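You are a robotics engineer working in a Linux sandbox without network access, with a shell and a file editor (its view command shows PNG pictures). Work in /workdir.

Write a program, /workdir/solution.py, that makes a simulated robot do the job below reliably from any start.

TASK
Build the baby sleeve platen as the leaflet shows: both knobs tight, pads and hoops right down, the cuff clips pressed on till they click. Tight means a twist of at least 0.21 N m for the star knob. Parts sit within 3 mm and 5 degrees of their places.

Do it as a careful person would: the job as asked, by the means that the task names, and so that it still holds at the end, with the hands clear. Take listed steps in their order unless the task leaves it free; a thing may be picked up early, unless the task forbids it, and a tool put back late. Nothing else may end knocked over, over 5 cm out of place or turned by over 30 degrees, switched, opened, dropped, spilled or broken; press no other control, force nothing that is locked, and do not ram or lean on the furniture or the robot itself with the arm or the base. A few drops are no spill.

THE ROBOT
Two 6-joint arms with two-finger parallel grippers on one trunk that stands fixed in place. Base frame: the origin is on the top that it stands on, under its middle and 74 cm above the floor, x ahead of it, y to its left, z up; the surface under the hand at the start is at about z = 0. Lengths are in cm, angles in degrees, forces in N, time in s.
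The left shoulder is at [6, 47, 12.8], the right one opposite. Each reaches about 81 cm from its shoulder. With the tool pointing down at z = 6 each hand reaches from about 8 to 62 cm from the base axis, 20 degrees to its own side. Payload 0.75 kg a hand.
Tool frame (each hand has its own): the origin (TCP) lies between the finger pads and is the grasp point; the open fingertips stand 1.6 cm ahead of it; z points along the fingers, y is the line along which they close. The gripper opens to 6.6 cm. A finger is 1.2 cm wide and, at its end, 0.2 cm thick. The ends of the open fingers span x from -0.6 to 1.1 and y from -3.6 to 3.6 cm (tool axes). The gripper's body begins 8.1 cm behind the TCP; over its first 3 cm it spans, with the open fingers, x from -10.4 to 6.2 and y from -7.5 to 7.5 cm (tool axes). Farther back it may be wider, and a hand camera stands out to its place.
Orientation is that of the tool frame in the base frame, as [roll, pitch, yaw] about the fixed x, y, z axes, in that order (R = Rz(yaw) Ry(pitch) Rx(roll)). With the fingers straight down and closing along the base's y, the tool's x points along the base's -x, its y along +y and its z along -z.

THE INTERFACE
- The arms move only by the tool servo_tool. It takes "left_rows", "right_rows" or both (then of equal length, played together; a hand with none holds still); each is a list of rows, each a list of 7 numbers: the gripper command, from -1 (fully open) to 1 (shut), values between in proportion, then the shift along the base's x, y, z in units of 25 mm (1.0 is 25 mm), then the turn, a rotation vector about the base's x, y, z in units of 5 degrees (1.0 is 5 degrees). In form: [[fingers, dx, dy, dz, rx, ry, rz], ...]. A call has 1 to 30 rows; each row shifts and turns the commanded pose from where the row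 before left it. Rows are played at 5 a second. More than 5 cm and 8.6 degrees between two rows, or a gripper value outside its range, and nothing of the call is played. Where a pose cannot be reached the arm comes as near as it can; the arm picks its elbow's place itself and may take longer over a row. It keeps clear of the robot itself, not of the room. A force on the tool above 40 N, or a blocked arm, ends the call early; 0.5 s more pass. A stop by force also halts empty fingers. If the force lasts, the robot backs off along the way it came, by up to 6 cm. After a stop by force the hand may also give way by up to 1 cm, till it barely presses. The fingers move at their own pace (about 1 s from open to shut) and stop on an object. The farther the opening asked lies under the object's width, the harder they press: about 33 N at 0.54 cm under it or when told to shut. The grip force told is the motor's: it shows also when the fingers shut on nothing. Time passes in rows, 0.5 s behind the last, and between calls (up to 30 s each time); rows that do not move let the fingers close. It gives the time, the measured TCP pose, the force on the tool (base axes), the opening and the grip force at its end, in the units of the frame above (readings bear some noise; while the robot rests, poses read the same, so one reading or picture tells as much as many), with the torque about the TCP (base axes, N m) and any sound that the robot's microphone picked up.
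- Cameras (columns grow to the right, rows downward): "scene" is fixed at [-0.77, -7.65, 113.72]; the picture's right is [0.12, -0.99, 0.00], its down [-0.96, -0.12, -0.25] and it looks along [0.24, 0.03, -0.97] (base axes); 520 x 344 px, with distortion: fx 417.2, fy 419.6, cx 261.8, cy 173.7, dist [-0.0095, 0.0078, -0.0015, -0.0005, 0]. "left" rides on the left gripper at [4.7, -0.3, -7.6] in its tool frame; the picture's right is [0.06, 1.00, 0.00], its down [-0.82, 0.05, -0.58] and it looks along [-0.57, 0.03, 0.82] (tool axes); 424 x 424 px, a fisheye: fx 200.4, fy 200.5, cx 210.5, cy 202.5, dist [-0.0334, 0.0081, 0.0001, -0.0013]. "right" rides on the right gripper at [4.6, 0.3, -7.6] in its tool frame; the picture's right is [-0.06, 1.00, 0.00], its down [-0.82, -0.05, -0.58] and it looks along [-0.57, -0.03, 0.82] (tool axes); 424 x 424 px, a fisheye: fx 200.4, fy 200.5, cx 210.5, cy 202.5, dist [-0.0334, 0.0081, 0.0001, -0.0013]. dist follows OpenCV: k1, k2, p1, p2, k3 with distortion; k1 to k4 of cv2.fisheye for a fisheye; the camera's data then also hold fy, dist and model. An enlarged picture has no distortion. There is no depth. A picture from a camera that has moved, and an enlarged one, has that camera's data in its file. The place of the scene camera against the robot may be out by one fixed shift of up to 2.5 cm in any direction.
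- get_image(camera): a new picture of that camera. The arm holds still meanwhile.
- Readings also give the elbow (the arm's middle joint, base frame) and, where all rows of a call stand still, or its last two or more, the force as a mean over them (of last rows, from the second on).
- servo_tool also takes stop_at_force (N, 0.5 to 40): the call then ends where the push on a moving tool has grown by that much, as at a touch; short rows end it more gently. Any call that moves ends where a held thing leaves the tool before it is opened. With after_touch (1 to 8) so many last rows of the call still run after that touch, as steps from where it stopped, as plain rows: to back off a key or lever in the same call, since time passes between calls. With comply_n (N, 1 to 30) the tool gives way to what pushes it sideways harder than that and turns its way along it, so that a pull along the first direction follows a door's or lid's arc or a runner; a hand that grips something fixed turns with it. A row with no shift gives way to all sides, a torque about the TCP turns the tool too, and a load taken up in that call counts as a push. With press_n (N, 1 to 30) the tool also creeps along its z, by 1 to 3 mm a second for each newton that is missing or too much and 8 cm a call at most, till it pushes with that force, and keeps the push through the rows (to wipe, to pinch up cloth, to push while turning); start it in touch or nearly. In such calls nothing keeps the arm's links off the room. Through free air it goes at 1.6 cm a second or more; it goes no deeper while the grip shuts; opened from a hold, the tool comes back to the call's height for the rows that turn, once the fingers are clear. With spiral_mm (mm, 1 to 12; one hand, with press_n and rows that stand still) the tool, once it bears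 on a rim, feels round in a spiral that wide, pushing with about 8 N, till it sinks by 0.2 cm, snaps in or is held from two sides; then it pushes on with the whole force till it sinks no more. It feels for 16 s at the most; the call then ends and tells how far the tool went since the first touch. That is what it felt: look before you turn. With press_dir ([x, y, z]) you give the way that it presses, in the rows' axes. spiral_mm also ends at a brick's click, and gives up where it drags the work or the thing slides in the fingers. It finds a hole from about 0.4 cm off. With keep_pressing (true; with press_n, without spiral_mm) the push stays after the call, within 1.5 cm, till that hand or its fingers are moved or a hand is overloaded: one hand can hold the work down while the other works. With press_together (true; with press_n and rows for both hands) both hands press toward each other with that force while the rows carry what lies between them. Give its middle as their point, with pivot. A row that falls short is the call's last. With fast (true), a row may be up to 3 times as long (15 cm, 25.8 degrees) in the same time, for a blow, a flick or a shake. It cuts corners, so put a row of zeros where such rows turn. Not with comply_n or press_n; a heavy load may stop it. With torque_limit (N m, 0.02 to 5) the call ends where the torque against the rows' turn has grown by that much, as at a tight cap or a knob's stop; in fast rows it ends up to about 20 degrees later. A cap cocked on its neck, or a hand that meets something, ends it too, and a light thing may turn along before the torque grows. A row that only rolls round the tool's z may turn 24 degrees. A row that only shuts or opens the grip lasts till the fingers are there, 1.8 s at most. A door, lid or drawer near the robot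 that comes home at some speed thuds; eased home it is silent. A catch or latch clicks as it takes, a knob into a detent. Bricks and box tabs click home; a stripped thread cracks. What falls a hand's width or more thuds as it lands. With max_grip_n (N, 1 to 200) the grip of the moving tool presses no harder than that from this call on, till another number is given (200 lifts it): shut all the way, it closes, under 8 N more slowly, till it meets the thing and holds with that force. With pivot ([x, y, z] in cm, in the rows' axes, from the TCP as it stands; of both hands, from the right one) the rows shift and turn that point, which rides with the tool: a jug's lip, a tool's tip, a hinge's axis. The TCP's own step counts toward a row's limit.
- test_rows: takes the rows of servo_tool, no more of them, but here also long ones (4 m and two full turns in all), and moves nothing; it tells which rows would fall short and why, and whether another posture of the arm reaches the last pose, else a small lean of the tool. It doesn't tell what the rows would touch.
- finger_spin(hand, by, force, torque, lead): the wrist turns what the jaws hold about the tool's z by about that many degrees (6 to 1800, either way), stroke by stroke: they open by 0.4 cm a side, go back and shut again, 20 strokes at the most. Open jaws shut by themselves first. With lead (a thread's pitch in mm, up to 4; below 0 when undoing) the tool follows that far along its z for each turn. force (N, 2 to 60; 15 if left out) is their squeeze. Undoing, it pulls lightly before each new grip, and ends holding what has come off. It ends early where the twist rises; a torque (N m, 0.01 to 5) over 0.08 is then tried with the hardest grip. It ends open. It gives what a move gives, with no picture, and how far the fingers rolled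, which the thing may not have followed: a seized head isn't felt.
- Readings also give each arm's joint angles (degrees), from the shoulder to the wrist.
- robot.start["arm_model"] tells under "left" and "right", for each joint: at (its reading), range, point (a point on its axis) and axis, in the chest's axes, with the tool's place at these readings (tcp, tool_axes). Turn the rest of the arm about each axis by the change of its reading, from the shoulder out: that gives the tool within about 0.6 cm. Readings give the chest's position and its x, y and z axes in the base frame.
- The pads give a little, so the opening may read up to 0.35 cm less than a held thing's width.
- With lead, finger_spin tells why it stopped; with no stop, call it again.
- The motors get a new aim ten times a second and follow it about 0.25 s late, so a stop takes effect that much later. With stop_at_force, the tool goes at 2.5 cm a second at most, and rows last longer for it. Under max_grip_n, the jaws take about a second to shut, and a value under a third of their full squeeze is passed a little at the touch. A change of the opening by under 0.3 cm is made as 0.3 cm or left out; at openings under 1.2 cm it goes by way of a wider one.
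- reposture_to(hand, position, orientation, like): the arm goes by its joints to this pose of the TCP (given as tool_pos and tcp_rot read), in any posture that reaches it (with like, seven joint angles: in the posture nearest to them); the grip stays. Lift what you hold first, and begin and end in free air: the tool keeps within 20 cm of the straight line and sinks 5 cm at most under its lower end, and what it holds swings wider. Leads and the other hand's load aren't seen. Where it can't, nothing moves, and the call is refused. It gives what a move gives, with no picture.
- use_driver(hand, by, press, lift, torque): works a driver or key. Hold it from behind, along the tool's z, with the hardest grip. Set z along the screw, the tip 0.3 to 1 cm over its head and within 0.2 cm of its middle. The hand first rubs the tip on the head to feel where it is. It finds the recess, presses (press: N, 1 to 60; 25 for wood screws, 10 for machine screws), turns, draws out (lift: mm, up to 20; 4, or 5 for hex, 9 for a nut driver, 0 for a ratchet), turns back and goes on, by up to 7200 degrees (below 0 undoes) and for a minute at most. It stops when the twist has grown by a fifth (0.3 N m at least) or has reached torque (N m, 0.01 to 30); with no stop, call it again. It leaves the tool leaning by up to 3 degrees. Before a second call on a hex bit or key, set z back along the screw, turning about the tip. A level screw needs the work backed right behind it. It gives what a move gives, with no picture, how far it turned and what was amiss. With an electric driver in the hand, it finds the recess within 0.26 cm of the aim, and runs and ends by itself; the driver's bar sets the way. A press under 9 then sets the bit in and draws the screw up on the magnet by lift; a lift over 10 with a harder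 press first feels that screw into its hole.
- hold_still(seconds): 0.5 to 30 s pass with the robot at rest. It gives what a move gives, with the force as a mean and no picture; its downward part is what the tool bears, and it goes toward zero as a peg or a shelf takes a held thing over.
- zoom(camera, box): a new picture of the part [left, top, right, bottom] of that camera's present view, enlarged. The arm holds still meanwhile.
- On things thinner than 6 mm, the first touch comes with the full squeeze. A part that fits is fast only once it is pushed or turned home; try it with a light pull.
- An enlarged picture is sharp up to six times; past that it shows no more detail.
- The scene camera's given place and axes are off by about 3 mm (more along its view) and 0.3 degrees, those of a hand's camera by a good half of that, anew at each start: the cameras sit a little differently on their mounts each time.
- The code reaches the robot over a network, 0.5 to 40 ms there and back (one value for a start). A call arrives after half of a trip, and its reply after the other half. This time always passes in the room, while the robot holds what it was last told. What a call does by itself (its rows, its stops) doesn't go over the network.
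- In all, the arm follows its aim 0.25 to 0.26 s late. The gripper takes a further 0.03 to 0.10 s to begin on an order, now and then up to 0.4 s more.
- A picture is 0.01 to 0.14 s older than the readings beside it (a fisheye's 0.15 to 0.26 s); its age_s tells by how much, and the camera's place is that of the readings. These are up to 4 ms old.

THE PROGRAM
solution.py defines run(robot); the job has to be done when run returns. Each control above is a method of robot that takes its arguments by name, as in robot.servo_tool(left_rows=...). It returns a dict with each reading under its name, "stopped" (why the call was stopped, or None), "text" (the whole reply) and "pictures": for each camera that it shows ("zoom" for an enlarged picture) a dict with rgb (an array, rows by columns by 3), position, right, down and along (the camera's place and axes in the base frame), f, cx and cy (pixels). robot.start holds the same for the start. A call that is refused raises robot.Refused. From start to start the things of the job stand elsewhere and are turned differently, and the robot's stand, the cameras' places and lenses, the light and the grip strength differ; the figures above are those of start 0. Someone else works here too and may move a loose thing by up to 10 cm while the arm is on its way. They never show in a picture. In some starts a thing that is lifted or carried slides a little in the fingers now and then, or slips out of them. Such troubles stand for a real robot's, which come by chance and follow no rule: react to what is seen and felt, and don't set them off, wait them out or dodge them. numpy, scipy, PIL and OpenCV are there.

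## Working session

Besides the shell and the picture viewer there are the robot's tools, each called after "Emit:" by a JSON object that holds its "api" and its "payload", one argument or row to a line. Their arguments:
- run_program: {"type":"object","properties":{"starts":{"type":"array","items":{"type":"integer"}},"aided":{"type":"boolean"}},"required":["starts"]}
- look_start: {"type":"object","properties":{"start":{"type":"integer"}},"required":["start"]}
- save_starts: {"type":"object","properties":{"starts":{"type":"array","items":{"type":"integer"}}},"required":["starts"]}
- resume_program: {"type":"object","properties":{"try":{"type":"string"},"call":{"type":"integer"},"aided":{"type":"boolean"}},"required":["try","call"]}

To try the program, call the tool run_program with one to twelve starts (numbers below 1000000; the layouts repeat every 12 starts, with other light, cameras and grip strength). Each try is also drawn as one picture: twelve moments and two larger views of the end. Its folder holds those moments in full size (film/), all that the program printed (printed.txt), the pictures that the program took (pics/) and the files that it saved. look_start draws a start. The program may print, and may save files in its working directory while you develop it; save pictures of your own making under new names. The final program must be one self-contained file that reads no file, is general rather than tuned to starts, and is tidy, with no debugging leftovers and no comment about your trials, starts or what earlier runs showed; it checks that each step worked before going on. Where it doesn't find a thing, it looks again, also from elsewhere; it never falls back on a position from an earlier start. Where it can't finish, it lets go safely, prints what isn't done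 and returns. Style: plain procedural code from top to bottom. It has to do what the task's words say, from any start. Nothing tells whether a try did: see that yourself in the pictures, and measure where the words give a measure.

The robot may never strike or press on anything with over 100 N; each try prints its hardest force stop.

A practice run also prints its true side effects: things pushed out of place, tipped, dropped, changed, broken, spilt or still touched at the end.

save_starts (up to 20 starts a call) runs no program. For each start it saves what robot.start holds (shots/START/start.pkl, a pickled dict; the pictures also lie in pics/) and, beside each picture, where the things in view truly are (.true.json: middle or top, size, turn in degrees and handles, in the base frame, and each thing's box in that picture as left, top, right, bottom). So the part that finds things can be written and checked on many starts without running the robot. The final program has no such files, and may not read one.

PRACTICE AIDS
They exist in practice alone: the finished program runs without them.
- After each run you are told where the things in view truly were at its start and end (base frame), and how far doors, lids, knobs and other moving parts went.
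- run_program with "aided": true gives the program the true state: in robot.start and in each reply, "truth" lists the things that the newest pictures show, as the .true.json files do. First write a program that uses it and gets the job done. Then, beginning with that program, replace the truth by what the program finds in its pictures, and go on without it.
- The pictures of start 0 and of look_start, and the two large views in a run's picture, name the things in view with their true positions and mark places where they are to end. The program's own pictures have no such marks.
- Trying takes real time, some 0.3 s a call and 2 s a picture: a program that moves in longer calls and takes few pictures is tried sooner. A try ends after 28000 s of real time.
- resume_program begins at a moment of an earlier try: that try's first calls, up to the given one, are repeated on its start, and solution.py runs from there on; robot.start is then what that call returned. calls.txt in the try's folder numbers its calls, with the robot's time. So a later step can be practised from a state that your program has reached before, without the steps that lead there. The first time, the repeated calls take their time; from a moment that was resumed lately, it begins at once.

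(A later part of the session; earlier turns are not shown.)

```bash
cd /workdir && ls -la . src dev runs && cat src/00_head.py src/10_shapes.py
```

```text
.:
total 8104
drwxr-xr-x  8 agent agent    4096 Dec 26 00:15 .
drwxr-xr-x 22 root  root     4096 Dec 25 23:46 ..
drwxr-xr-x  2 agent agent    4096 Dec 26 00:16 dev
-rw-r--r--  1 agent agent 2590273 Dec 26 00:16 m.png
-rw-r--r--  1 agent agent 2530283 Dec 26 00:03 m2.png
-rw-r--r--  1 agent agent 3127027 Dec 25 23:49 m_scene.png
-rw-r--r--  1 agent agent     718 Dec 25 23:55 mont.py
drwxr-xr-x  2 agent agent    4096 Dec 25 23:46 pics
drwxr-xr-x 11 agent agent    4096 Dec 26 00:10 runs
drwxr-xr-x 14 agent agent    4096 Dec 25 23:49 shots
-rw-r--r--  1 agent agent    2599 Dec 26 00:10 solution.py
drwxr-xr-x  2 agent agent    4096 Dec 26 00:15 src
drwxr-xr-x  3 agent agent    4096 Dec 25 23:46 start0

dev:
total 164
drwxr-xr-x 2 agent agent  4096 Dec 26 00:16 .
drwxr-xr-x 8 agent agent  4096 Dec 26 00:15 ..
-rw-r--r-- 1 agent agent 14010 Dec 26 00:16 _all.py
-rw-r--r-- 1 agent agent  2842 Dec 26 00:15 baseT.pkl
-rw-r--r-- 1 agent agent   762 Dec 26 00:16 bedT.pkl
-rw-r--r-- 1 agent agent  1407 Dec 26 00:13 c0.py
-rw-r--r-- 1 agent agent  1175 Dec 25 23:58 e1.py
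-rw-r--r-- 1 agent agent  2900 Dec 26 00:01 e2.py
-rw-r--r-- 1 agent agent   623 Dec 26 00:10 e3.py
-rw-r--r-- 1 agent agent  1976 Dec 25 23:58 explib.py
-rw-r--r-- 1 agent agent  1356 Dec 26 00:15 g_base.py
-rw-r--r-- 1 agent agent  2882 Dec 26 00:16 g_parts.py
-rw-r--r-- 1 agent agent  5565 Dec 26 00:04 geo0.py
-rw-r--r-- 1 agent agent  3287 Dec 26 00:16 gl.py
-rw-r--r-- 1 agent agent  1650 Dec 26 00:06 k0.py
-rw-r--r-- 1 agent agent   913 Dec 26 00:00 ov0.py
-rw-r--r-- 1 agent agent  1160 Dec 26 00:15 t1.py
-rw-r--r-- 1 agent agent 40169 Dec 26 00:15 t_stud0.png
-rw-r--r-- 1 agent agent 38226 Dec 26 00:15 t_stud1.png

runs:
total 44
drwxr-xr-x 11 agent agent 4096 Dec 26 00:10 .
drwxr-xr-x  8 agent agent 4096 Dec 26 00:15 ..
drwxr-xr-x  4 agent agent 4096 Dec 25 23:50 002_start11
drwxr-xr-x  4 agent agent 4096 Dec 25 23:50 003_start11
drwxr-xr-x  4 agent agent 4096 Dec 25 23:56 004_start0
drwxr-xr-x  4 agent agent 4096 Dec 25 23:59 005_start0
drwxr-xr-x  4 agent agent 4096 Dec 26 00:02 006_start0
drwxr-xr-x  4 agent agent 4096 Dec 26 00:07 007_start0
drwxr-xr-x  4 agent agent 4096 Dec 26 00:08 008_start0
drwxr-xr-x  4 agent agent 4096 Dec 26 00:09 009_start0
drwxr-xr-x  4 agent agent 4096 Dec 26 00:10 010_start9

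src:
total 28
drwxr-xr-x 2 agent agent 4096 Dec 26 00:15 .
drwxr-xr-x 8 agent agent 4096 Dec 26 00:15 ..
-rw-r--r-- 1 agent agent 1913 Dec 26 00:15 00_head.py
-rw-r--r-- 1 agent agent 2813 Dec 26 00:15 10_shapes.py
-rw-r--r-- 1 agent agent 9284 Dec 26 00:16 20_vision.py
"""Build the baby sleeve platen.

The scene camera finds the parts; the hand cameras then measure every part, and the
place it goes to, by fitting its known edges.  Lengths are in cm, angles in degrees.
A pose is a 4 x 4 matrix; a part's own frame has its origin in the middle of its
underside, and x along its length.
"""
import itertools

import cv2
import numpy as np
from scipy.ndimage import gaussian_filter1d
from scipy.spatial.transform import Rotation


# ---------------------------------------------------------------- poses

def unit(v):
    return v / (np.linalg.norm(v, axis=-1, keepdims=True) + 1e-12)


def turn(vector):
    """Rotation matrix of a rotation vector in degrees."""
    return cv2.Rodrigues(np.radians(np.asarray(vector, float)))[0]


def pose(x=0.0, y=0.0, z=0.0, yaw=0.0, pitch=0.0, roll=0.0):
    T = np.eye(4)
    T[:3, :3] = turn([0, 0, yaw]) @ turn([0, pitch, 0]) @ turn([roll, 0, 0])
    T[:3, 3] = x, y, z
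    return T


def inv(T):
    S = np.eye(4)
    S[:3, :3] = T[:3, :3].T
    S[:3, 3] = -S[:3, :3] @ T[:3, 3]
    return S


def apply(T, points):
    return np.asarray(points, float) @ T[:3, :3].T + T[:3, 3]


def moved(T, step):
    """T shifted by step[:3] and turned about its own origin by step[3:] (base axes)."""
    S = T.copy()
    S[:3, :3] = turn(step[3:6]) @ T[:3, :3]
    S[:3, 3] += step[:3]
    return S


def raised(T, height):
    return moved(T, np.array([0, 0, height, 0, 0, 0.0]))


def gap(T, S):
    """The step that takes T to S."""
    angle = Rotation.from_matrix(S[:3, :3] @ T[:3, :3].T).as_rotvec(degrees=True)
    return np.r_[S[:3, 3] - T[:3, 3], angle]


def heading(T):
    return np.degrees(np.arctan2(T[1, 0], T[0, 0]))


def lean(T):
    return np.degrees(np.arccos(np.clip(T[2, 2], -1, 1)))


def size(v):
    return float(np.linalg.norm(v))


def skew(v):
    return np.array([[0, -v[2], v[1]], [v[2], 0, -v[0]], [-v[1], v[0], 0]])


# ---------------------------------------------------------------- shapes
# An edge point is a row: place, tangent, the normals of its two faces, and its sort.
# OUTLINE points count only where the part ends against what lies behind it, FACE
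# points whenever their first face is seen; DETAIL points have no telling colour.

OUTLINE, FACE, DETAIL = 0, 1, 2
UP, DOWN = (0, 0, 1), (0, 0, -1)


def line(a, b, face, other, sort, step=0.3):
    a, b = np.array(a, float), np.array(b, float)
    n = max(1, round(size(b - a) / step))
    along = (np.arange(n)[:, None] + 0.5) / n
    return np.hstack([a + (b - a) * along, np.tile([*unit(b - a), *face, *other, sort], (n, 1))])


def loop(corners, z, sort, face=UP, step=0.3, closed=True):
    """Level edges through the corners, with the material on their left."""
    ends = zip(corners, np.roll(corners, -1, 0) if closed else corners[1:])
    return np.vstack([line((*a, z), (*b, z), face, unit(np.array([b[1] - a[1], a[0] - b[0], 0])), sort, step)
                      for a, b in ends])


def oblong(x0, x1, half, radius=0.0, radius_low=None):
    """Corners of a rounded rectangle, anticlockwise."""
    low = radius if radius_low is None else radius_low
    corners = []
    for k, (x, y, r) in enumerate([(x1, half, radius), (x0, half, low), (x0, -half, low), (x1, -half, radius)]):
        middle = np.array([x - r * (1 if k in (0, 3) else -1), y - r * np.sign(y)])
        for a in np.radians(90 * k + np.linspace(0, 90, 5 if r else 1)):
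            corners.append(middle + r * np.array([np.cos(a), np.sin(a)]))
    return np.array(corners)


def ring(x, y, radius, n=14):
    a = np.arange(n) * 2 * np.pi / n
    return np.c_[x + radius * np.cos(a), y + radius * np.sin(a)] + 0 * a[:, None]


def circle(x, y, z, radius, sort=DETAIL, face=UP, n=14):
    return loop(ring(x, y, radius / np.cos(np.pi / n), n), z, sort, face, step=9)


def prism(corners, z0, z1, step=0.3, posts=False):
    """Outline edges of an upright prism; with posts, its upright edges too."""
    edges = [loop(corners, z1, OUTLINE, UP, step), loop(corners, z0, OUTLINE, DOWN, step)]
    if posts:
        sides = np.roll(corners, -1, 0) - corners
        normals = unit(np.c_[sides[:, 1], -sides[:, 0], np.zeros(len(sides))])
        edges += [line((*c, z0), (*c, z1), n, m, OUTLINE, step)
                  for c, n, m in zip(corners, normals, np.roll(normals, 1, 0))]
    return np.vstack(edges)


def block(x0, x1, y0, y1, z0, z1):
    """A convex solid as rows (normal, offset): inside is normal . p <= offset."""
    return np.c_[np.vstack([np.eye(3), -np.eye(3)]), [x1, y1, z1, -x0, -y0, -z0]]


def placed(solids, T, margin=0.0):
    normals = solids[..., :3] @ T[:3, :3].T
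    return np.concatenate([normals, (solids[..., 3] + normals @ T[:3, 3] + margin)[..., None]], -1)
```

```bash
cd /workdir && cat src/20_vision.py && cat dev/gl.py dev/k0.py dev/explib.py
```

```text
# ---------------------------------------------------------------- pictures

def project(pic, points):
    d = points - pic['position']
    x, y, z = d @ pic['right'], d @ pic['down'], d @ pic['along']
    k = pic.get('dist')
    if pic.get('model') == 'fisheye':
        r = np.hypot(x, y) + 1e-9
        t = np.arctan2(r, z)
        scale = t * (1 + k[0] * t ** 2 + k[1] * t ** 4 + k[2] * t ** 6 + k[3] * t ** 8) / r
        x, y = x * scale, y * scale
    else:
        z = np.maximum(z, 1e-3)
        x, y = x / z, y / z
        if k is not None:
            r2 = np.minimum(x * x + y * y, 2.0)
            scale = 1 + k[0] * r2 + k[1] * r2 ** 2 + k[4] * r2 ** 3
            x, y = (x * scale + 2 * k[2] * x * y + k[3] * (r2 + 2 * x * x),
                    y * scale + 2 * k[3] * x * y + k[2] * (r2 + 2 * y * y))
    return np.stack([pic['cx'] + pic['f'] * x, pic['cy'] + pic.get('fy', pic['f']) * y], -1) - 0.5


def in_view(pic, uv, margin=2.0):
    height, width = pic['rgb'].shape[:2]
    u, v = uv[..., 0], uv[..., 1]
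    seen = (u > margin) & (u < width - 1 - margin) & (v > margin) & (v < height - 1 - margin)
    if pic.get('model') == 'fisheye':
        seen &= np.hypot(u - pic['cx'], v - pic['cy']) < 0.495 * width - margin
    return seen


def hidden(eye, points, solids):
    """Which points lie behind one of the solids, seen from the eye."""
    if not len(solids) or not len(points):
        return np.zeros(len(points), bool)
    normals = solids[..., :3].reshape(-1, 3)
    room = (solids[..., 3].ravel() - normals @ eye)[None]
    rate = (points - eye) @ normals.T
    rate[np.abs(rate) < 1e-9] = 1e-9
    at = room / rate
    shape = (len(points),) + solids.shape[:2]
    enter = np.where(rate < 0, at, -9.0).reshape(shape).max(2)
    leave = np.where(rate > 0, at, 9.0).reshape(shape).min(2)
    return (np.maximum(enter, 0) < np.minimum(leave, 1)).any(1)


def table_colour(rgb):
    """Median colour of the teal top in a picture, or None."""
    f = rgb.reshape(-1, 3)[::7].astype(np.float32) + 1
    r, g, b = f.T
    teal = (g > 1.25 * r) & (b > 1.15 * r) & (b < 1.2 * g) & (b > 0.8 * g) & (g > 50)
    return np.median(f[teal], 0) if teal.sum() > 150 else None


def ramp(value, zero, one):
    return np.clip((value - zero) / (one - zero), 0, 1)


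def likeness(rgb, colour):
    """How much white-balanced pixels look like the named colour, 0 to 1."""
    logs = np.log(np.maximum(rgb, 0) + 4)
    a, b = logs[..., 0] - logs[..., 1], logs[..., 2] - logs[..., 1]
    if colour == 'blue':
        return ramp(b, 0.12, 0.28) * ramp(a, 0.2, 0.0)
    if colour == 'red':
        return ramp(a, 0.25, 0.55)
    if colour == 'green':
        return ramp(b, -0.18, -0.38) * ramp(a, -0.15, -0.3)
    if colour == 'yellow':
        return ramp(b, -0.45, -0.85) * ramp(a, -0.3, -0.12) * ramp(a, 0.6, 0.4)
    if colour == 'teal':
        return ramp(a, -0.2, -0.33) * ramp(np.abs(b), 0.28, 0.15)
    neutral = ramp(a, -0.32, -0.15) * ramp(a, 0.4, 0.22) * ramp(np.abs(b), 0.36, 0.22)
    if colour == 'black':
        return ramp(rgb[..., 1], 105, 80) * np.maximum(neutral, ramp(rgb[..., 1], 65, 50))
    return neutral * ramp(rgb[..., 1], 62, 85)


def balanced(pic, gains):
    """The picture with a white-balanced float copy of its pixels."""
    return dict(pic, img=pic['rgb'].astype(np.float32) * gains.astype(np.float32))


def white_gains(rgb):
    table = table_colour(rgb)
    return np.ones(3) if table is None else np.array([0.64, 1.0, 1.0]) * table[1] / table


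def sample(img, uv):
    uv = uv.astype(np.float32)
    return cv2.remap(img, uv[..., 0], uv[..., 1], cv2.INTER_LINEAR, borderMode=cv2.BORDER_REPLICATE)


# ---------------------------------------------------------------- edge fitting

def seen_edges(pic, edges, T, solids):
    """Indices, places, pixels and outward picture normals of the edge points in view."""
    R = T[:3, :3]
    points = apply(T, edges[:, :3])
    to_eye = unit(pic['position'] - points)
    first = np.sum(to_eye * (edges[:, 6:9] @ R.T), 1)
    second = np.sum(to_eye * (edges[:, 9:12] @ R.T), 1)
    uv = project(pic, points)
    seen = np.where(edges[:, 12] == OUTLINE, (first > 0) != (second > 0), first > 0.15)
    seen &= (to_eye @ pic['along'] < -0.3) & in_view(pic, uv, 4)
    index = np.nonzero(seen)[0]
    index = index[~hidden(pic['position'], points[index], solids)]
    points, uv = points[index], uv[index]
    tangent = unit(project(pic, points + 0.01 * edges[index, 3:6] @ R.T) - uv)
    normal = np.c_[-tangent[:, 1], tangent[:, 0]]
    away = edges[index, 9:12] + edges[index, 6:9] * (edges[index, 12:13] == OUTLINE)
    outward = project(pic, points + 0.01 * away @ R.T) - uv
    normal *= np.where(np.sum(outward * normal, 1) < 0, -1, 1)[:, None]
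    return index, points, uv, normal


def match_edges(pic, edges, colour, T, solids, reach):
    """Search across each visible edge point for the picture's edge, within reach (cm).

    Gives the points' indices, the pixels found, the normals, the pixels per cm, and
    a mask of the points that found an edge."""
    index, points, uv, normal = seen_edges(pic, edges, T, solids)
    if not len(index):
        return index, uv, normal, np.zeros(0), np.zeros(0, bool)
    d = points - pic['position']
    scale = pic['f'] / (np.linalg.norm(d, axis=1) if pic.get('model') == 'fisheye' else d @ pic['along'])
    span = np.clip(reach * scale, 1.5, 45)[:, None]
    pitch = 0.5 if span.max() < 10 else 1.0
    offsets = np.arange(-np.ceil(span.max()) - 4, np.ceil(span.max()) + 4.1, pitch)
    across = uv[:, None] + offsets[None, :, None] * normal[:, None]
    tangent = np.c_[normal[:, 1], -normal[:, 0]][:, None]
    profile = sum(sample(pic['img'], across + k * tangent) for k in (-1.3, 0, 1.3)) / 3
    slope = np.linalg.norm(gaussian_filter1d(profile, 0.8 / pitch, axis=1, order=1, mode='nearest'), axis=2) / pitch
    own = likeness(profile, colour)
    shift = int(2.5 / pitch)
    inside, outside = np.roll(own, shift, 1), np.roll(own, -shift, 1)
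    fitting = inside * (1.15 - outside)
    weight = np.where(edges[index, 12:13] == DETAIL, 0.8, fitting)
    peak = (slope >= np.roll(slope, 1, 1)) & (slope > np.roll(slope, -1, 1)) & (np.abs(offsets) <= span)
    score = np.where(peak & (slope > 2.0), np.sqrt(slope), 0) * weight * np.exp(-0.6 * (offsets / span) ** 2)
    best = np.clip(score.argmax(1), 1, len(offsets) - 2)
    rows = np.arange(len(index))
    before, top, after = (slope[rows, best + k] for k in (-1, 0, 1))
    found = offsets[best] + pitch * np.clip(0.5 * (before - after) / np.minimum(before - 2 * top + after, -1e-6), -1, 1)
    return index, uv + found[:, None] * normal, normal, scale, score[rows, best] > 0.35


def edge_rows(pic, points, found, normal, origin):
    """Residuals (pixels) and their change with a step of the body about the origin."""
    uv = project(pic, points)
    slope = np.stack([np.sum((project(pic, points + 0.001 * e) - uv) * normal, 1) for e in np.eye(3)], 1) / 0.001
    return np.sum((found - uv) * normal, 1), np.hstack([slope, np.radians(np.cross(points - origin, slope))])


def fit_pose(pics, shapes, start, spread, blockers=(), reaches=(0.6, 0.3, 0.15, 0.08), prior=None):
    """Pose of a rigid group of shapes, given as (kind, pose within the group).

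    spread is the prior's standard deviation along and about the group's own axes.
    Gives the pose, its covariance (base axes), and the share and the number of the
    visible edge points that agree with it."""
    prior = start if prior is None else prior
    axes = np.kron(np.eye(2), prior[:3, :3])
    stiff = axes @ np.diag(1 / np.asarray(spread, float) ** 2) @ axes.T
    blockers = np.reshape(blockers, (-1, 6, 4))
    T, info, share, count = start.copy(), stiff, 0.0, 0
    for reach in reaches:
        solids = np.concatenate([blockers] + [placed(SHAPES[k]['solids'], T @ S, -0.03) for k, S in shapes])
        matches, visible = [], 0
        for pic, (kind, S) in itertools.product(pics, shapes):
            edges = SHAPES[kind]['edges']
            index, found, normal, scale, ok = match_edges(pic, edges, SHAPES[kind]['colour'], T @ S, solids, reach)
            plain = edges[index, 12] != DETAIL
            visible += plain.sum()
            if ok.any():
                matches.append((pic, apply(S, edges[index[ok], :3]), found[ok], normal[ok], scale[ok], plain[ok]))
        if not matches:
            return T, np.linalg.inv(stiff), 0.0, 0
        scale, plain = (np.concatenate([m[k] for m in matches]) for k in (4, 5))
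        noise = np.hypot(0.25, 0.008 * scale)
        for tighten in (0.5, 0.3, 0.2, 0.12):
            parts = [edge_rows(pic, apply(T, p), found, normal, T[:3, 3]) for pic, p, found, normal, _, _ in matches]
            miss, rows = (np.concatenate(x) for x in zip(*parts))
            width = np.maximum(1.5 * noise, tighten * reach * scale)
            weight = 1 / (1 + (miss / width) ** 2) ** 2 / np.maximum(noise, width / 3) ** 2 / 9
            info = stiff + rows.T @ (rows * weight[:, None])
            T = moved(T, np.linalg.solve(info, rows.T @ (weight * miss) + stiff @ gap(T, prior)))
        count = int(np.sum(plain & (np.abs(miss) < np.hypot(0.8, 0.035 * scale))))
        share = count / max(visible, 1)
    return T, np.linalg.inv(info), share, count


import pickle,sys,glob
_src=''.join(open(f).read() for f in sorted(glob.glob('/workdir/src/[0-9]*.py')))
exec(compile(_src,'/workdir/dev/_all.py','exec'))
open('/workdir/dev/_all.py','w').write(_src)
if 'SHAPES' not in globals(): SHAPES={}
from scipy.optimize import least_squares
np.set_printoptions(suppress=True,precision=2,linewidth=200)
def load(run):
    L=pickle.load(open(f'/workdir/runs/{run}/log.pkl','rb'))
    o={};g={}
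    for e in L:
        if e[0]!='pic': continue
        if e[2] not in g: g[e[2]]=white_gains(e[3]['rgb'])
        o[e[1]]=dict(balanced(e[3],g[e[2]]),st=e[4],cam=e[2])
    return o
def group(pics,name,fish=True):
    return [p for n,p in pics.items() if n.startswith(name+'_') or (fish and n==name)]
def draw(p,shapes,T,sc=1.5,blockers=(),im=None,reach=.1):
    if im is None: im=cv2.resize(p['rgb'][:,:,::-1],None,fx=sc,fy=sc,interpolation=cv2.INTER_CUBIC)
    solids=np.concatenate([np.reshape(blockers,(-1,6,4))]+[placed(SHAPES[k]['solids'],T@S,-.03) for k,S in shapes])
    for k,S in shapes:
        i,pt,uv,n=seen_edges(p,SHAPES[k]['edges'],T@S,solids)
        i,f,n,s,ok=match_edges(p,SHAPES[k]['edges'],SHAPES[k]['colour'],T@S,solids,reach)
        good=ok&(np.linalg.norm(f-uv,axis=1)<np.hypot(.8,.035*s))
        for u,g in zip(uv,good):
            cv2.circle(im,(int(((u[0]+.5)*sc-.5)*16),int(((u[1]+.5)*sc-.5)*16)),14,(0,255,255) if g else (255,0,255),-1,cv2.LINE_AA,4)
    return im
def sheet(ims,cols,name='/workdir/m.png'):
    H=max(i.shape[0] for i in ims);W=max(i.shape[1] for i in ims)
    m=np.zeros((H*((len(ims)+cols-1)//cols),W*cols,3),np.uint8)
    for k,i in enumerate(ims): m[k//cols*H:][:i.shape[0],k%cols*W:k%cols*W+i.shape[1]]=i
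    cv2.imwrite(name,m)
def bundle(kind,make,par,free,groups,reaches,spread=(1,1,1,3,3,3),verbose=True):
    """groups: [T,pics,Tprior]; make(par)->edges with constant count"""
    par=dict(par)
    for reach in reaches:
        SHAPES[kind]['edges']=E=make(par);obs=[]
        for gi,g in enumerate(groups):
            for p in g[1]:
                i,f,n,s,ok=match_edges(p,E,SHAPES[kind]['colour'],g[0],placed(SHAPES[kind]['solids'],g[0],-.03),reach)
                if ok.any(): obs.append((gi,p,i[ok],f[ok],n[ok],np.hypot(.25,max(.006,reach/8)*s[ok])))
        nf=len(free);D=[]
        for k in free:
            E2=make({**par,k:par[k]+1e-5})
            if len(E2)!=len(E): E2=2*E-make({**par,k:par[k]-1e-5})
            D.append((E2-E)/1e-5)
        def res(x):
            E2=E+sum(x[i]*D[i] for i in range(nf))
            Ts=[moved(g[0],x[nf+6*i:][:6]) for i,g in enumerate(groups)]
            o=[np.sum((project(p,apply(Ts[gi],E2[i,:3]))-f)*n,1)/sg for gi,p,i,f,n,sg in obs]
            return np.concatenate(o+[x[:nf]/.3]+[gap(T,g[2])/spread for T,g in zip(Ts,groups)])
        sol=least_squares(res,np.zeros(nf+6*len(groups)),loss='cauchy',max_nfev=12,diff_step=None,x_scale=.1)
        for i,k in enumerate(free): par[k]+=sol.x[i]
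        for i,g in enumerate(groups): g[0]=moved(g[0],sol.x[nf+6*i:][:6])
    sd=np.sqrt(np.diag(np.linalg.pinv(sol.jac.T@sol.jac)))
    if verbose: print(' '.join('%s=%.3f(%.3f)'%(k,par[k],sd[i]) for i,k in enumerate(free)),'med',np.median(abs(sol.fun)).round(2))
    SHAPES[kind]['edges']=make(par)
    return par
def scaled(E,**kw): return E
import pickle,numpy as np
from scipy.spatial.transform import Rotation as Rot
np.set_printoptions(suppress=True,precision=2,linewidth=200)
s=pickle.load(open('shots/0/start.pkl','rb'))
IDX=[0,1,3,4,5,6]
def fk(m,q):
    T=np.eye(4);J=[]
    for i,k in enumerate(IDX):
        a=np.array(m['axis'][k]);a/=np.linalg.norm(a);p=np.array(m['point'][k])+[0,0,12.8]
        J.append((T[:3,:3]@a,T[:3,:3]@p+T[:3,3]))
        R=Rot.from_rotvec(a*np.radians(q[i]-m['at'][k])).as_matrix()
        S=np.eye(4);S[:3,:3]=R;S[:3,3]=p-R@p;T=T@S
    E=np.eye(4);E[:3,:3]=Rot.from_matrix(np.array(m['tool_axes']).T).as_matrix();E[:3,3]=np.array(m['tcp'])+[0,0,12.8]
    T=T@E
    return T,np.array([[*np.cross(a,T[:3,3]-p)*np.pi/180,*a] for a,p in J]).T
def err(T,S): return np.r_[S[:3,3]-T[:3,3],Rot.from_matrix(S[:3,:3]@T[:3,:3].T).as_rotvec(degrees=True)]
def ik(m,S,q):
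    q=np.array(q,float)
    for i in range(8):
        T,J=fk(m,q);q+=np.linalg.lstsq(J,err(T,S),rcond=1e-4)[0]
    return q
def rd(st,h):
    T=np.eye(4);T[:3,:3]=Rot.from_euler('xyz',st[h+'_tcp_rot'],degrees=True).as_matrix();T[:3,3]=st[h+'_tool_pos'];return T
if __name__=='__main__':
  m=s['arm_model']['left']
  L=pickle.load(open('runs/005_start0/log.pkl','rb'))
  C=rd(s,'left')
  es=[]
  for n,e in enumerate([e for e in L if e[0]=='servo']):
    for r in e[2]:
        C[:3,3]+=np.array(r[1:4])*2.5;C[:3,:3]=Rot.from_rotvec(np.array(r[4:])*5,degrees=True).as_matrix()@C[:3,:3]
    st=e[3];q=np.array(st['left_joint angles'])[IDX];T=rd(st,'left')
    es.append(err(fk(m,q)[0],T))
    qm=ik(m,T,q);qc=ik(m,C,q)
    if n<50 or n>=92: print(n,qm,qc-qm)
  print(np.mean(es,0),np.std(es,0))
import numpy as np, cv2, pickle, time
from scipy.spatial.transform import Rotation as Rot
ST={}
LOG=[]
def pose(h):
    return np.array(ST[h+'_tool_pos']), Rot.from_euler('xyz',ST[h+'_tcp_rot'],degrees=True).as_matrix()
def down(yaw,tilt=0):
    # tool x along heading yaw
    return Rot.from_euler('z',yaw,degrees=True).as_matrix()@np.diag([1,-1,-1.])@Rot.from_euler('y',tilt,degrees=True).as_matrix()
GR={'left':-1,'right':-1}
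def servo(robot,h,rows,**k):
    r=robot.servo_tool(**{h+'_rows':[[float(v) for v in x] for x in rows]},**k)
    ST.update(r)
    LOG.append(('servo',h,rows,{k:v for k,v in r.items() if k not in('pictures','text','truth')}))
    if r['stopped']: print('stopped',r['stopped'])
    return r
def shift(robot,h,d,w=(0,0,0),step=2.5,ang=6,**k):
    d=np.array(d,float);w=np.array(w,float)
    n=int(max(1,np.ceil(np.linalg.norm(d)/step),np.ceil(np.linalg.norm(w)/ang)))
    rows=[[GR[h],*(d/n/2.5),*(w/n/5)]]*n
    while rows:
        r=servo(robot,h,rows[:30],**k); rows=rows[30:]
        if r['stopped']: break
    return r
def goto(robot,h,p,R,it=1):
    for i in range(it):
        p0,R0=pose(h)
        shift(robot,h,np.array(p)-p0,Rot.from_matrix(R@R0.T).as_rotvec(degrees=True))
def snap(robot,cam,name,box=None):
    r=robot.get_image(camera=cam) if box is None else robot.zoom(camera=cam,box=[int(b) for b in box])
    p=r['pictures'][cam if box is None else 'zoom']
    LOG.append(('pic',name,cam,p,{k:v for k,v in ST.items() if k not in('pictures','text','truth')},r.get('truth')))
    cv2.imwrite(name+'.png',p['rgb'][:,:,::-1])
    return p
def proj(c,P):
    d=np.array(P)-c['position']
    x,y,z=d@c['right'],d@c['down'],d@c['along']
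    if c.get('model')=='fisheye':
        r=np.hypot(x,y);t=np.arctan2(r,z);k=c['dist']
        s=t*(1+k[0]*t**2+k[1]*t**4+k[2]*t**6+k[3]*t**8)/r
        return c['cx']+c['f']*x*s,c['cy']+c['fy']*y*s
    return c['cx']+c['f']*x/z,c['cy']+c['f']*y/z
def save():
    pickle.dump(LOG,open('log.pkl','wb'))
```

```bash
cd /workdir && cat dev/g_base.py dev/g_parts.py dev/e2.py dev/e1.py; ls start0/pics pics; cat shots/0/*.true.json | head -c 5000; ls shots/0
```

```text
from gl import *
pics=load('005_start0');p6=load('006_start0')
SHAPES['base']=dict(colour='blue',edges=prism(oblong(-10.75,10.75,7.5,1.2),0,.8),solids=np.array([block(-10.4,10.4,-7.2,7.2,0,.8)]))
T0=pose(20.5,-1.9,0,94)
names=['b%02d'%i for i in range(15)]
G=[]
import time
for n in names+['baseA','baseB']:
    ps=group(pics if n in names else p6,n);t=time.time()
    T,C,sh,c=fit_pose(ps,[('base',np.eye(4))],T0,[2,2,1,3,3,3],reaches=(1.6,1,.6,.3,.15,.08))
    print(n,ps[0]['st']['left_joint angles'],gap(T0,T),np.sqrt(np.diag(C)),round(sh,2),c,round(time.time()-t,2))
    G.append([T,ps,T0])
pickle.dump([g[0] for g in G],open('dev/baseT.pkl','wb'))
# triangulate pin tops with bright blobs
for nm,q in (('stud',[8.7,4.3,6.4]),('stud',[8.7,-4.3,6.4]),('pin',[2.4,4.3,4.9]),('pin',[2.4,-4.3,4.9])):
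    ims=[]
    for T,ps,_ in G:
        for p in ps[1:]:
            u=project(p,apply(T,q));f=p['f']/((apply(T,q)-p['position'])@p['along'])
            if f>28 and in_view(p,u,20):
                M=np.array([[60/f,0,60-u[0]*60/f],[0,60/f,60-u[1]*60/f]])
                im=cv2.warpAffine(p['rgb'][:,:,::-1],M,(120,120),flags=cv2.INTER_CUBIC);cv2.drawMarker(im,(60,60),(255,0,255),0,6);ims.append(im)
    print(nm,len(ims));sheet(ims[:14],14,'dev/t_%s%d.png'%(nm,q[1]>0))
sheet([cv2.imread('dev/t_%s.png'%n) for n in('stud0','stud1','pin0','pin1')],1)
from gl import *
p6=load('006_start0');I=np.eye(4)
def tilt0(ps,T):
    # rough arm error seen in start 0
    return T
def go(kind,colour,solids,make,par,free,T0,names,coarse=(1.5,1,.6,.3,.15),fine=(.2,.12,.08,.05),spread=(1,1,1,3,3,3)):
    SHAPES[kind]=dict(colour=colour,edges=make(par),solids=np.array(solids))
    G=[]
    for n in names:
        T,C,sh,c=fit_pose(group(p6,n),[(kind,I)],T0,spread,reaches=coarse)
        G.append([T,group(p6,n,False),T0])
    par=bundle(kind,make,par,free,G,fine,spread)
    for n,g in zip(names,G): print('  ',n,gap(T0,g[0]))
    return G
ims=[]
def riser(q):
    return np.vstack([prism(oblong(-9.5,9.5,q['hw']),0,3,posts=True),circle(q['h1'],0,3,q['r']),circle(q['h2'],0,3,q['r'])])
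G=go('riser','black',[block(-9.5,9.5,-1.4,1.4,0,3)],riser,dict(hw=1.4,h1=7.95,h2=1.55,r=.37),['h1','h2','r'],pose(28.1,26.2,0,-87),['risA','risB'])
ims+=[draw(G[0][1][0],[('riser',I)],G[0][0],1),draw(G[1][1][1],[('riser',I)],G[1][0],1)]
def bar(q):
    return np.vstack([prism(oblong(-6.2,6.2,q['hw']),0,1,posts=True),circle(q['h1'],0,1,q['r']),circle(q['h2'],0,1,q['r'])])
G=go('bar','green',[block(-6.2,6.2,-1.2,1.2,0,1)],bar,dict(hw=1.2,h1=4.4,h2=-4.4,r=.37),['hw','h1','h2','r'],pose(42.7,-18.2,0,90),['barA','barB'])
ims+=[draw(G[0][1][0],[('bar',I)],G[0][0],1),draw(G[1][1][1],[('bar',I)],G[1][0],1)]
def pad(q):
    return prism(oblong(-7,7,q['hw'],q['r']),0,.9)
G=go('pad','red',[block(-6.8,6.8,-1.4,1.4,0,.9)],pad,dict(hw=1.5,r=.5),['hw','r'],pose(44.2,3.2,0,-171),['padA','padB'])
ims+=[draw(G[0][1][0],[('pad',I)],G[0][0],1),draw(G[1][1][0],[('pad',I)],G[1][0],1)]
def hoop(q):
    return np.vstack([loop(oblong(-8.4,8.4,q['hw'],q['r']),1.3,FACE),loop(oblong(-q['ix'],q['ix'],q['iy'],q['ir'])[::-1],q['iz'],FACE)])
G=go('hoop','metal',[block(-1,1,-1,1,-1,-.9)],hoop,dict(hw=2.9,r=1.6,ix=7.6,iy=2.1,ir=.9,iz=1.15),['hw','r','ix','iy','ir','iz'],pose(44.4,30.7,0,171),['hoopA','hoopB'])
ims+=[draw(G[0][1][1],[('hoop',I)],G[0][0],1),draw(G[1][1][0],[('hoop',I)],G[1][0],1)]
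def bed(q):
    t=q['t']
    head=oblong(-13.1,q['sh'],3.2,q['r1'],q['r0'])
    out=np.vstack([[[13.1,-q['nw']],[13.1,q['nw']],[q['sh']+1e-3,q['nw']]],head,[[q['sh']+1e-3,-q['nw']]]])
    e=[loop(out,t,FACE),circle(q['h1'],0,t,q['r']),circle(q['h2'],0,t,q['r'])]
    if 'px' in q:
        e+=[circle(q['px'],s*q['py'],q['pz'],q['pr']) for s in(1,-1)]
        e+=[loop(oblong(q['a0'],q['a1'],q['ay'],q['ar']),q['az'],DETAIL),loop(oblong(q['b0'],q['b1'],q['by'],q['br']),q['az'],DETAIL)]
    return np.vstack(e)
par=dict(t=.4,sh=4.3,r1=.6,r0=1.6,nw=2.5,h1=11.6,h2=5.2,r=.37)
G=go('bed','metal',[block(-11.5,3,-1.9,1.9,0,1.2)],bed,par,['sh','r1','r0','nw','h1','h2','r'],pose(18.5,25.5,0,-81),['bedA','bedB','bedC','bedD'])
ims+=[draw(G[i][1][j],[('bed',I)],G[i][0],1) for i,j in((0,0),(0,2),(1,2),(2,2))]
pickle.dump([g[0] for g in G],open('dev/bedT.pkl','wb'))
sheet(ims,4)
def zat(robot,h,name,p,P,w):
    u,v=proj(p,P)
    u=np.clip(u,w/2,424-w/2);v=np.clip(v,w/2,424-w/2)
    snap(robot,h,name,[u-w/2,v-w/2,u+w/2,v+w/2])
def loc(c,yaw,q):
    return np.array([c[0],c[1],0])+Rot.from_euler('z',yaw,degrees=True).apply(q)
def view(robot,h,name,P,yaw,tilt,dist,targets):
    R=down(yaw,tilt)
    cam=np.array([4.7,-.3 if h=='left' else .3,-7.6]);al=np.array([-.57,0,.82])
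    al=Rot.from_euler('y',17,degrees=True).apply(al)
    p=np.array(P)-R@(cam+al*dist)
    p0,R0=pose(h)
    goto(robot,h,[p0[0],p0[1],18],R0)
    goto(robot,h,[p[0],p[1],18],R)
    goto(robot,h,p,R,2)
    robot.hold_still(seconds=1)
    print(name,p.round(1),pose(h)[0],ST[h+'_joint angles'])
    f=snap(robot,h,name)
    for i,(Q,w) in enumerate(targets):
        zat(robot,h,name+'_%d'%i,f,Q,w)
def run(robot):
    ST.update(robot.start)
    h='left'
    k=(46.5,46.5,1.2)
    view(robot,h,'knobA',k,180,0,13,[(k,70)])
    view(robot,h,'knobB',k,180,-48,13,[(k,70)])
    c=(34.6,42.1,.8)
    view(robot,h,'clipA',c,188,0,13,[(c,110)])
    view(robot,h,'clipB',c,188,-48,14,[(c,100)])
    view(robot,h,'clipC',c,8,-25,13,[(c,110)])
    view(robot,h,'clipD',c,98,-45,14,[(c,80)])
    H=lambda q:loc((44.4,30.7),171,q)
    view(robot,h,'hoopA',H([0,0,1]),171,0,15,[(H([0,0,1]),170),(H([7,0,1]),100),(H([-7,0,1]),100)])
    view(robot,h,'hoopB',H([7,0,1]),150,-45,14,[(H([7,0,1]),100)])
    r=lambda q:loc((28.1,26.2),-87,q)
    view(robot,h,'risA',r([4,0,3]),93,0,13,[(r([4,0,3]),170),(r([7.8,0,3]),70),(r([1.5,0,3]),70)])
    view(robot,h,'risB',r([4,0,3]),183,0,13,[(r([4,0,3]),170),(r([7.8,0,3]),70),(r([1.5,0,3]),70)])
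    B=lambda q:loc((18.5,25.5),-81,q)
    view(robot,h,'bedA',B([6,0,1]),99,0,13,[(B([6,0,1]),170),(B([3,0,1]),100),(B([8,0,1]),100),(B([11,0,1]),100)])
    view(robot,h,'bedB',B([-2,0,1]),99,0,15,[(B([-2,0,1]),170),(B([3,0,1]),100),(B([-9,0,1]),100)])
    view(robot,h,'bedC',B([6,0,1]),189,-40,15,[(B([6,0,1]),170),(B([3,0,1]),70),(B([8,0,1]),70),(B([12,0,1]),70)])
    view(robot,h,'bedD',B([-9,0,1]),189,0,14,[(B([-9,0,1]),170),(B([-11,0,1]),100)])
    A=lambda q:loc((20.5,-1.9),94,q)
    view(robot,h,'baseA',A([8.7,4.3,5]),120,-45,13,[(A([8.7,4.3,5.5]),70),(A([2.4,4.3,4.5]),70),(A([8.7,4.3,1]),100),(A([5,0,3]),200)])
    view(robot,h,'baseB',A([5,-4.3,5]),130,-10,13,[(A([8.7,-4.3,5.5]),70),(A([2.4,-4.3,4.5]),70),(A([5,0,3]),200)])
    p=(44.2,3.2,.5)
    view(robot,h,'padA',p,189,0,15,[(p,170),(loc(p,189,[6,0,.5]),80)])
    view(robot,h,'padB',loc(p,189,[5,0,.5]),130,-35,14,[(loc(p,189,[5,0,.5]),100)])
    p0,R0=pose(h)
    goto(robot,h,[p0[0],p0[1],18],R0)
    goto(robot,h,[35,40,20],down(180))
    h='right'
    b=lambda q:loc((42.7,-18.2),-180,q)
    view(robot,h,'barA',b([0,0,1]),270,0,14,[(b([0,0,1]),170),(b([0,4.3,1]),70),(b([0,-4.3,1]),70)])
    view(robot,h,'barB',b([0,0,1]),180,0,14,[(b([0,0,1]),190),(b([0,4.3,1]),70),(b([0,-4.3,1]),70)])
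    save()
def run(robot):
    ST.update(robot.start)
    h='left'
    goto(robot,h,[25,12,16],down(120),2)
    print(pose(h)[0],ST['left_tcp_rot'],ST['left_joint angles'])
    snap(robot,'scene','sc0')
    for ax in range(3):
        for sgn in (1,-1,1):
            out=[]
            for i in range(10):
                p0=pose(h)[0]
                d=np.zeros(3);d[ax]=0.1*sgn
                shift(robot,h,d)
                out.append(np.round((pose(h)[0]-p0)*10,1).tolist())
            print(ax,sgn,out,ST['left_tcp_rot'])
    k=0
    for p,yaw,tilt in [([21,4,16],94,0),([21,4,16],94,0),([21,0,12],94,0),([21,2,12],140,0),([21,2,12],180,0),([21,2,12],230,0),([21,2,12],274,0),([21,2,12],180,0),([21,2,12],40,0),([21,2,12],0,0),([21,6,14],94,25),([21,2,14],94,-25),([15,6,20],94,0),([28,6,20],94,0),([21,12,24],94,0)]:
        goto(robot,h,p,down(yaw,tilt),2)
        print(k,pose(h)[0],ST['left_tcp_rot'],ST['left_joint angles'],ST['left_wrist_force'])
        snap(robot,h,'b%02d'%k)
        for j,b in enumerate([[60,10,220,170],[200,10,360,170],[120,120,300,300]]):
            snap(robot,h,'b%02d_%d'%(k,j),b)
        k+=1
    snap(robot,h,'full',[0,0,424,424])
    save()
pics:

start0/pics:
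000_left.json
000_left.png
000_right.json
000_right.png
000_scene.json
000_scene.png
pics
start.pklcat: 'shots/0/*.true.json': No such file or directory
```

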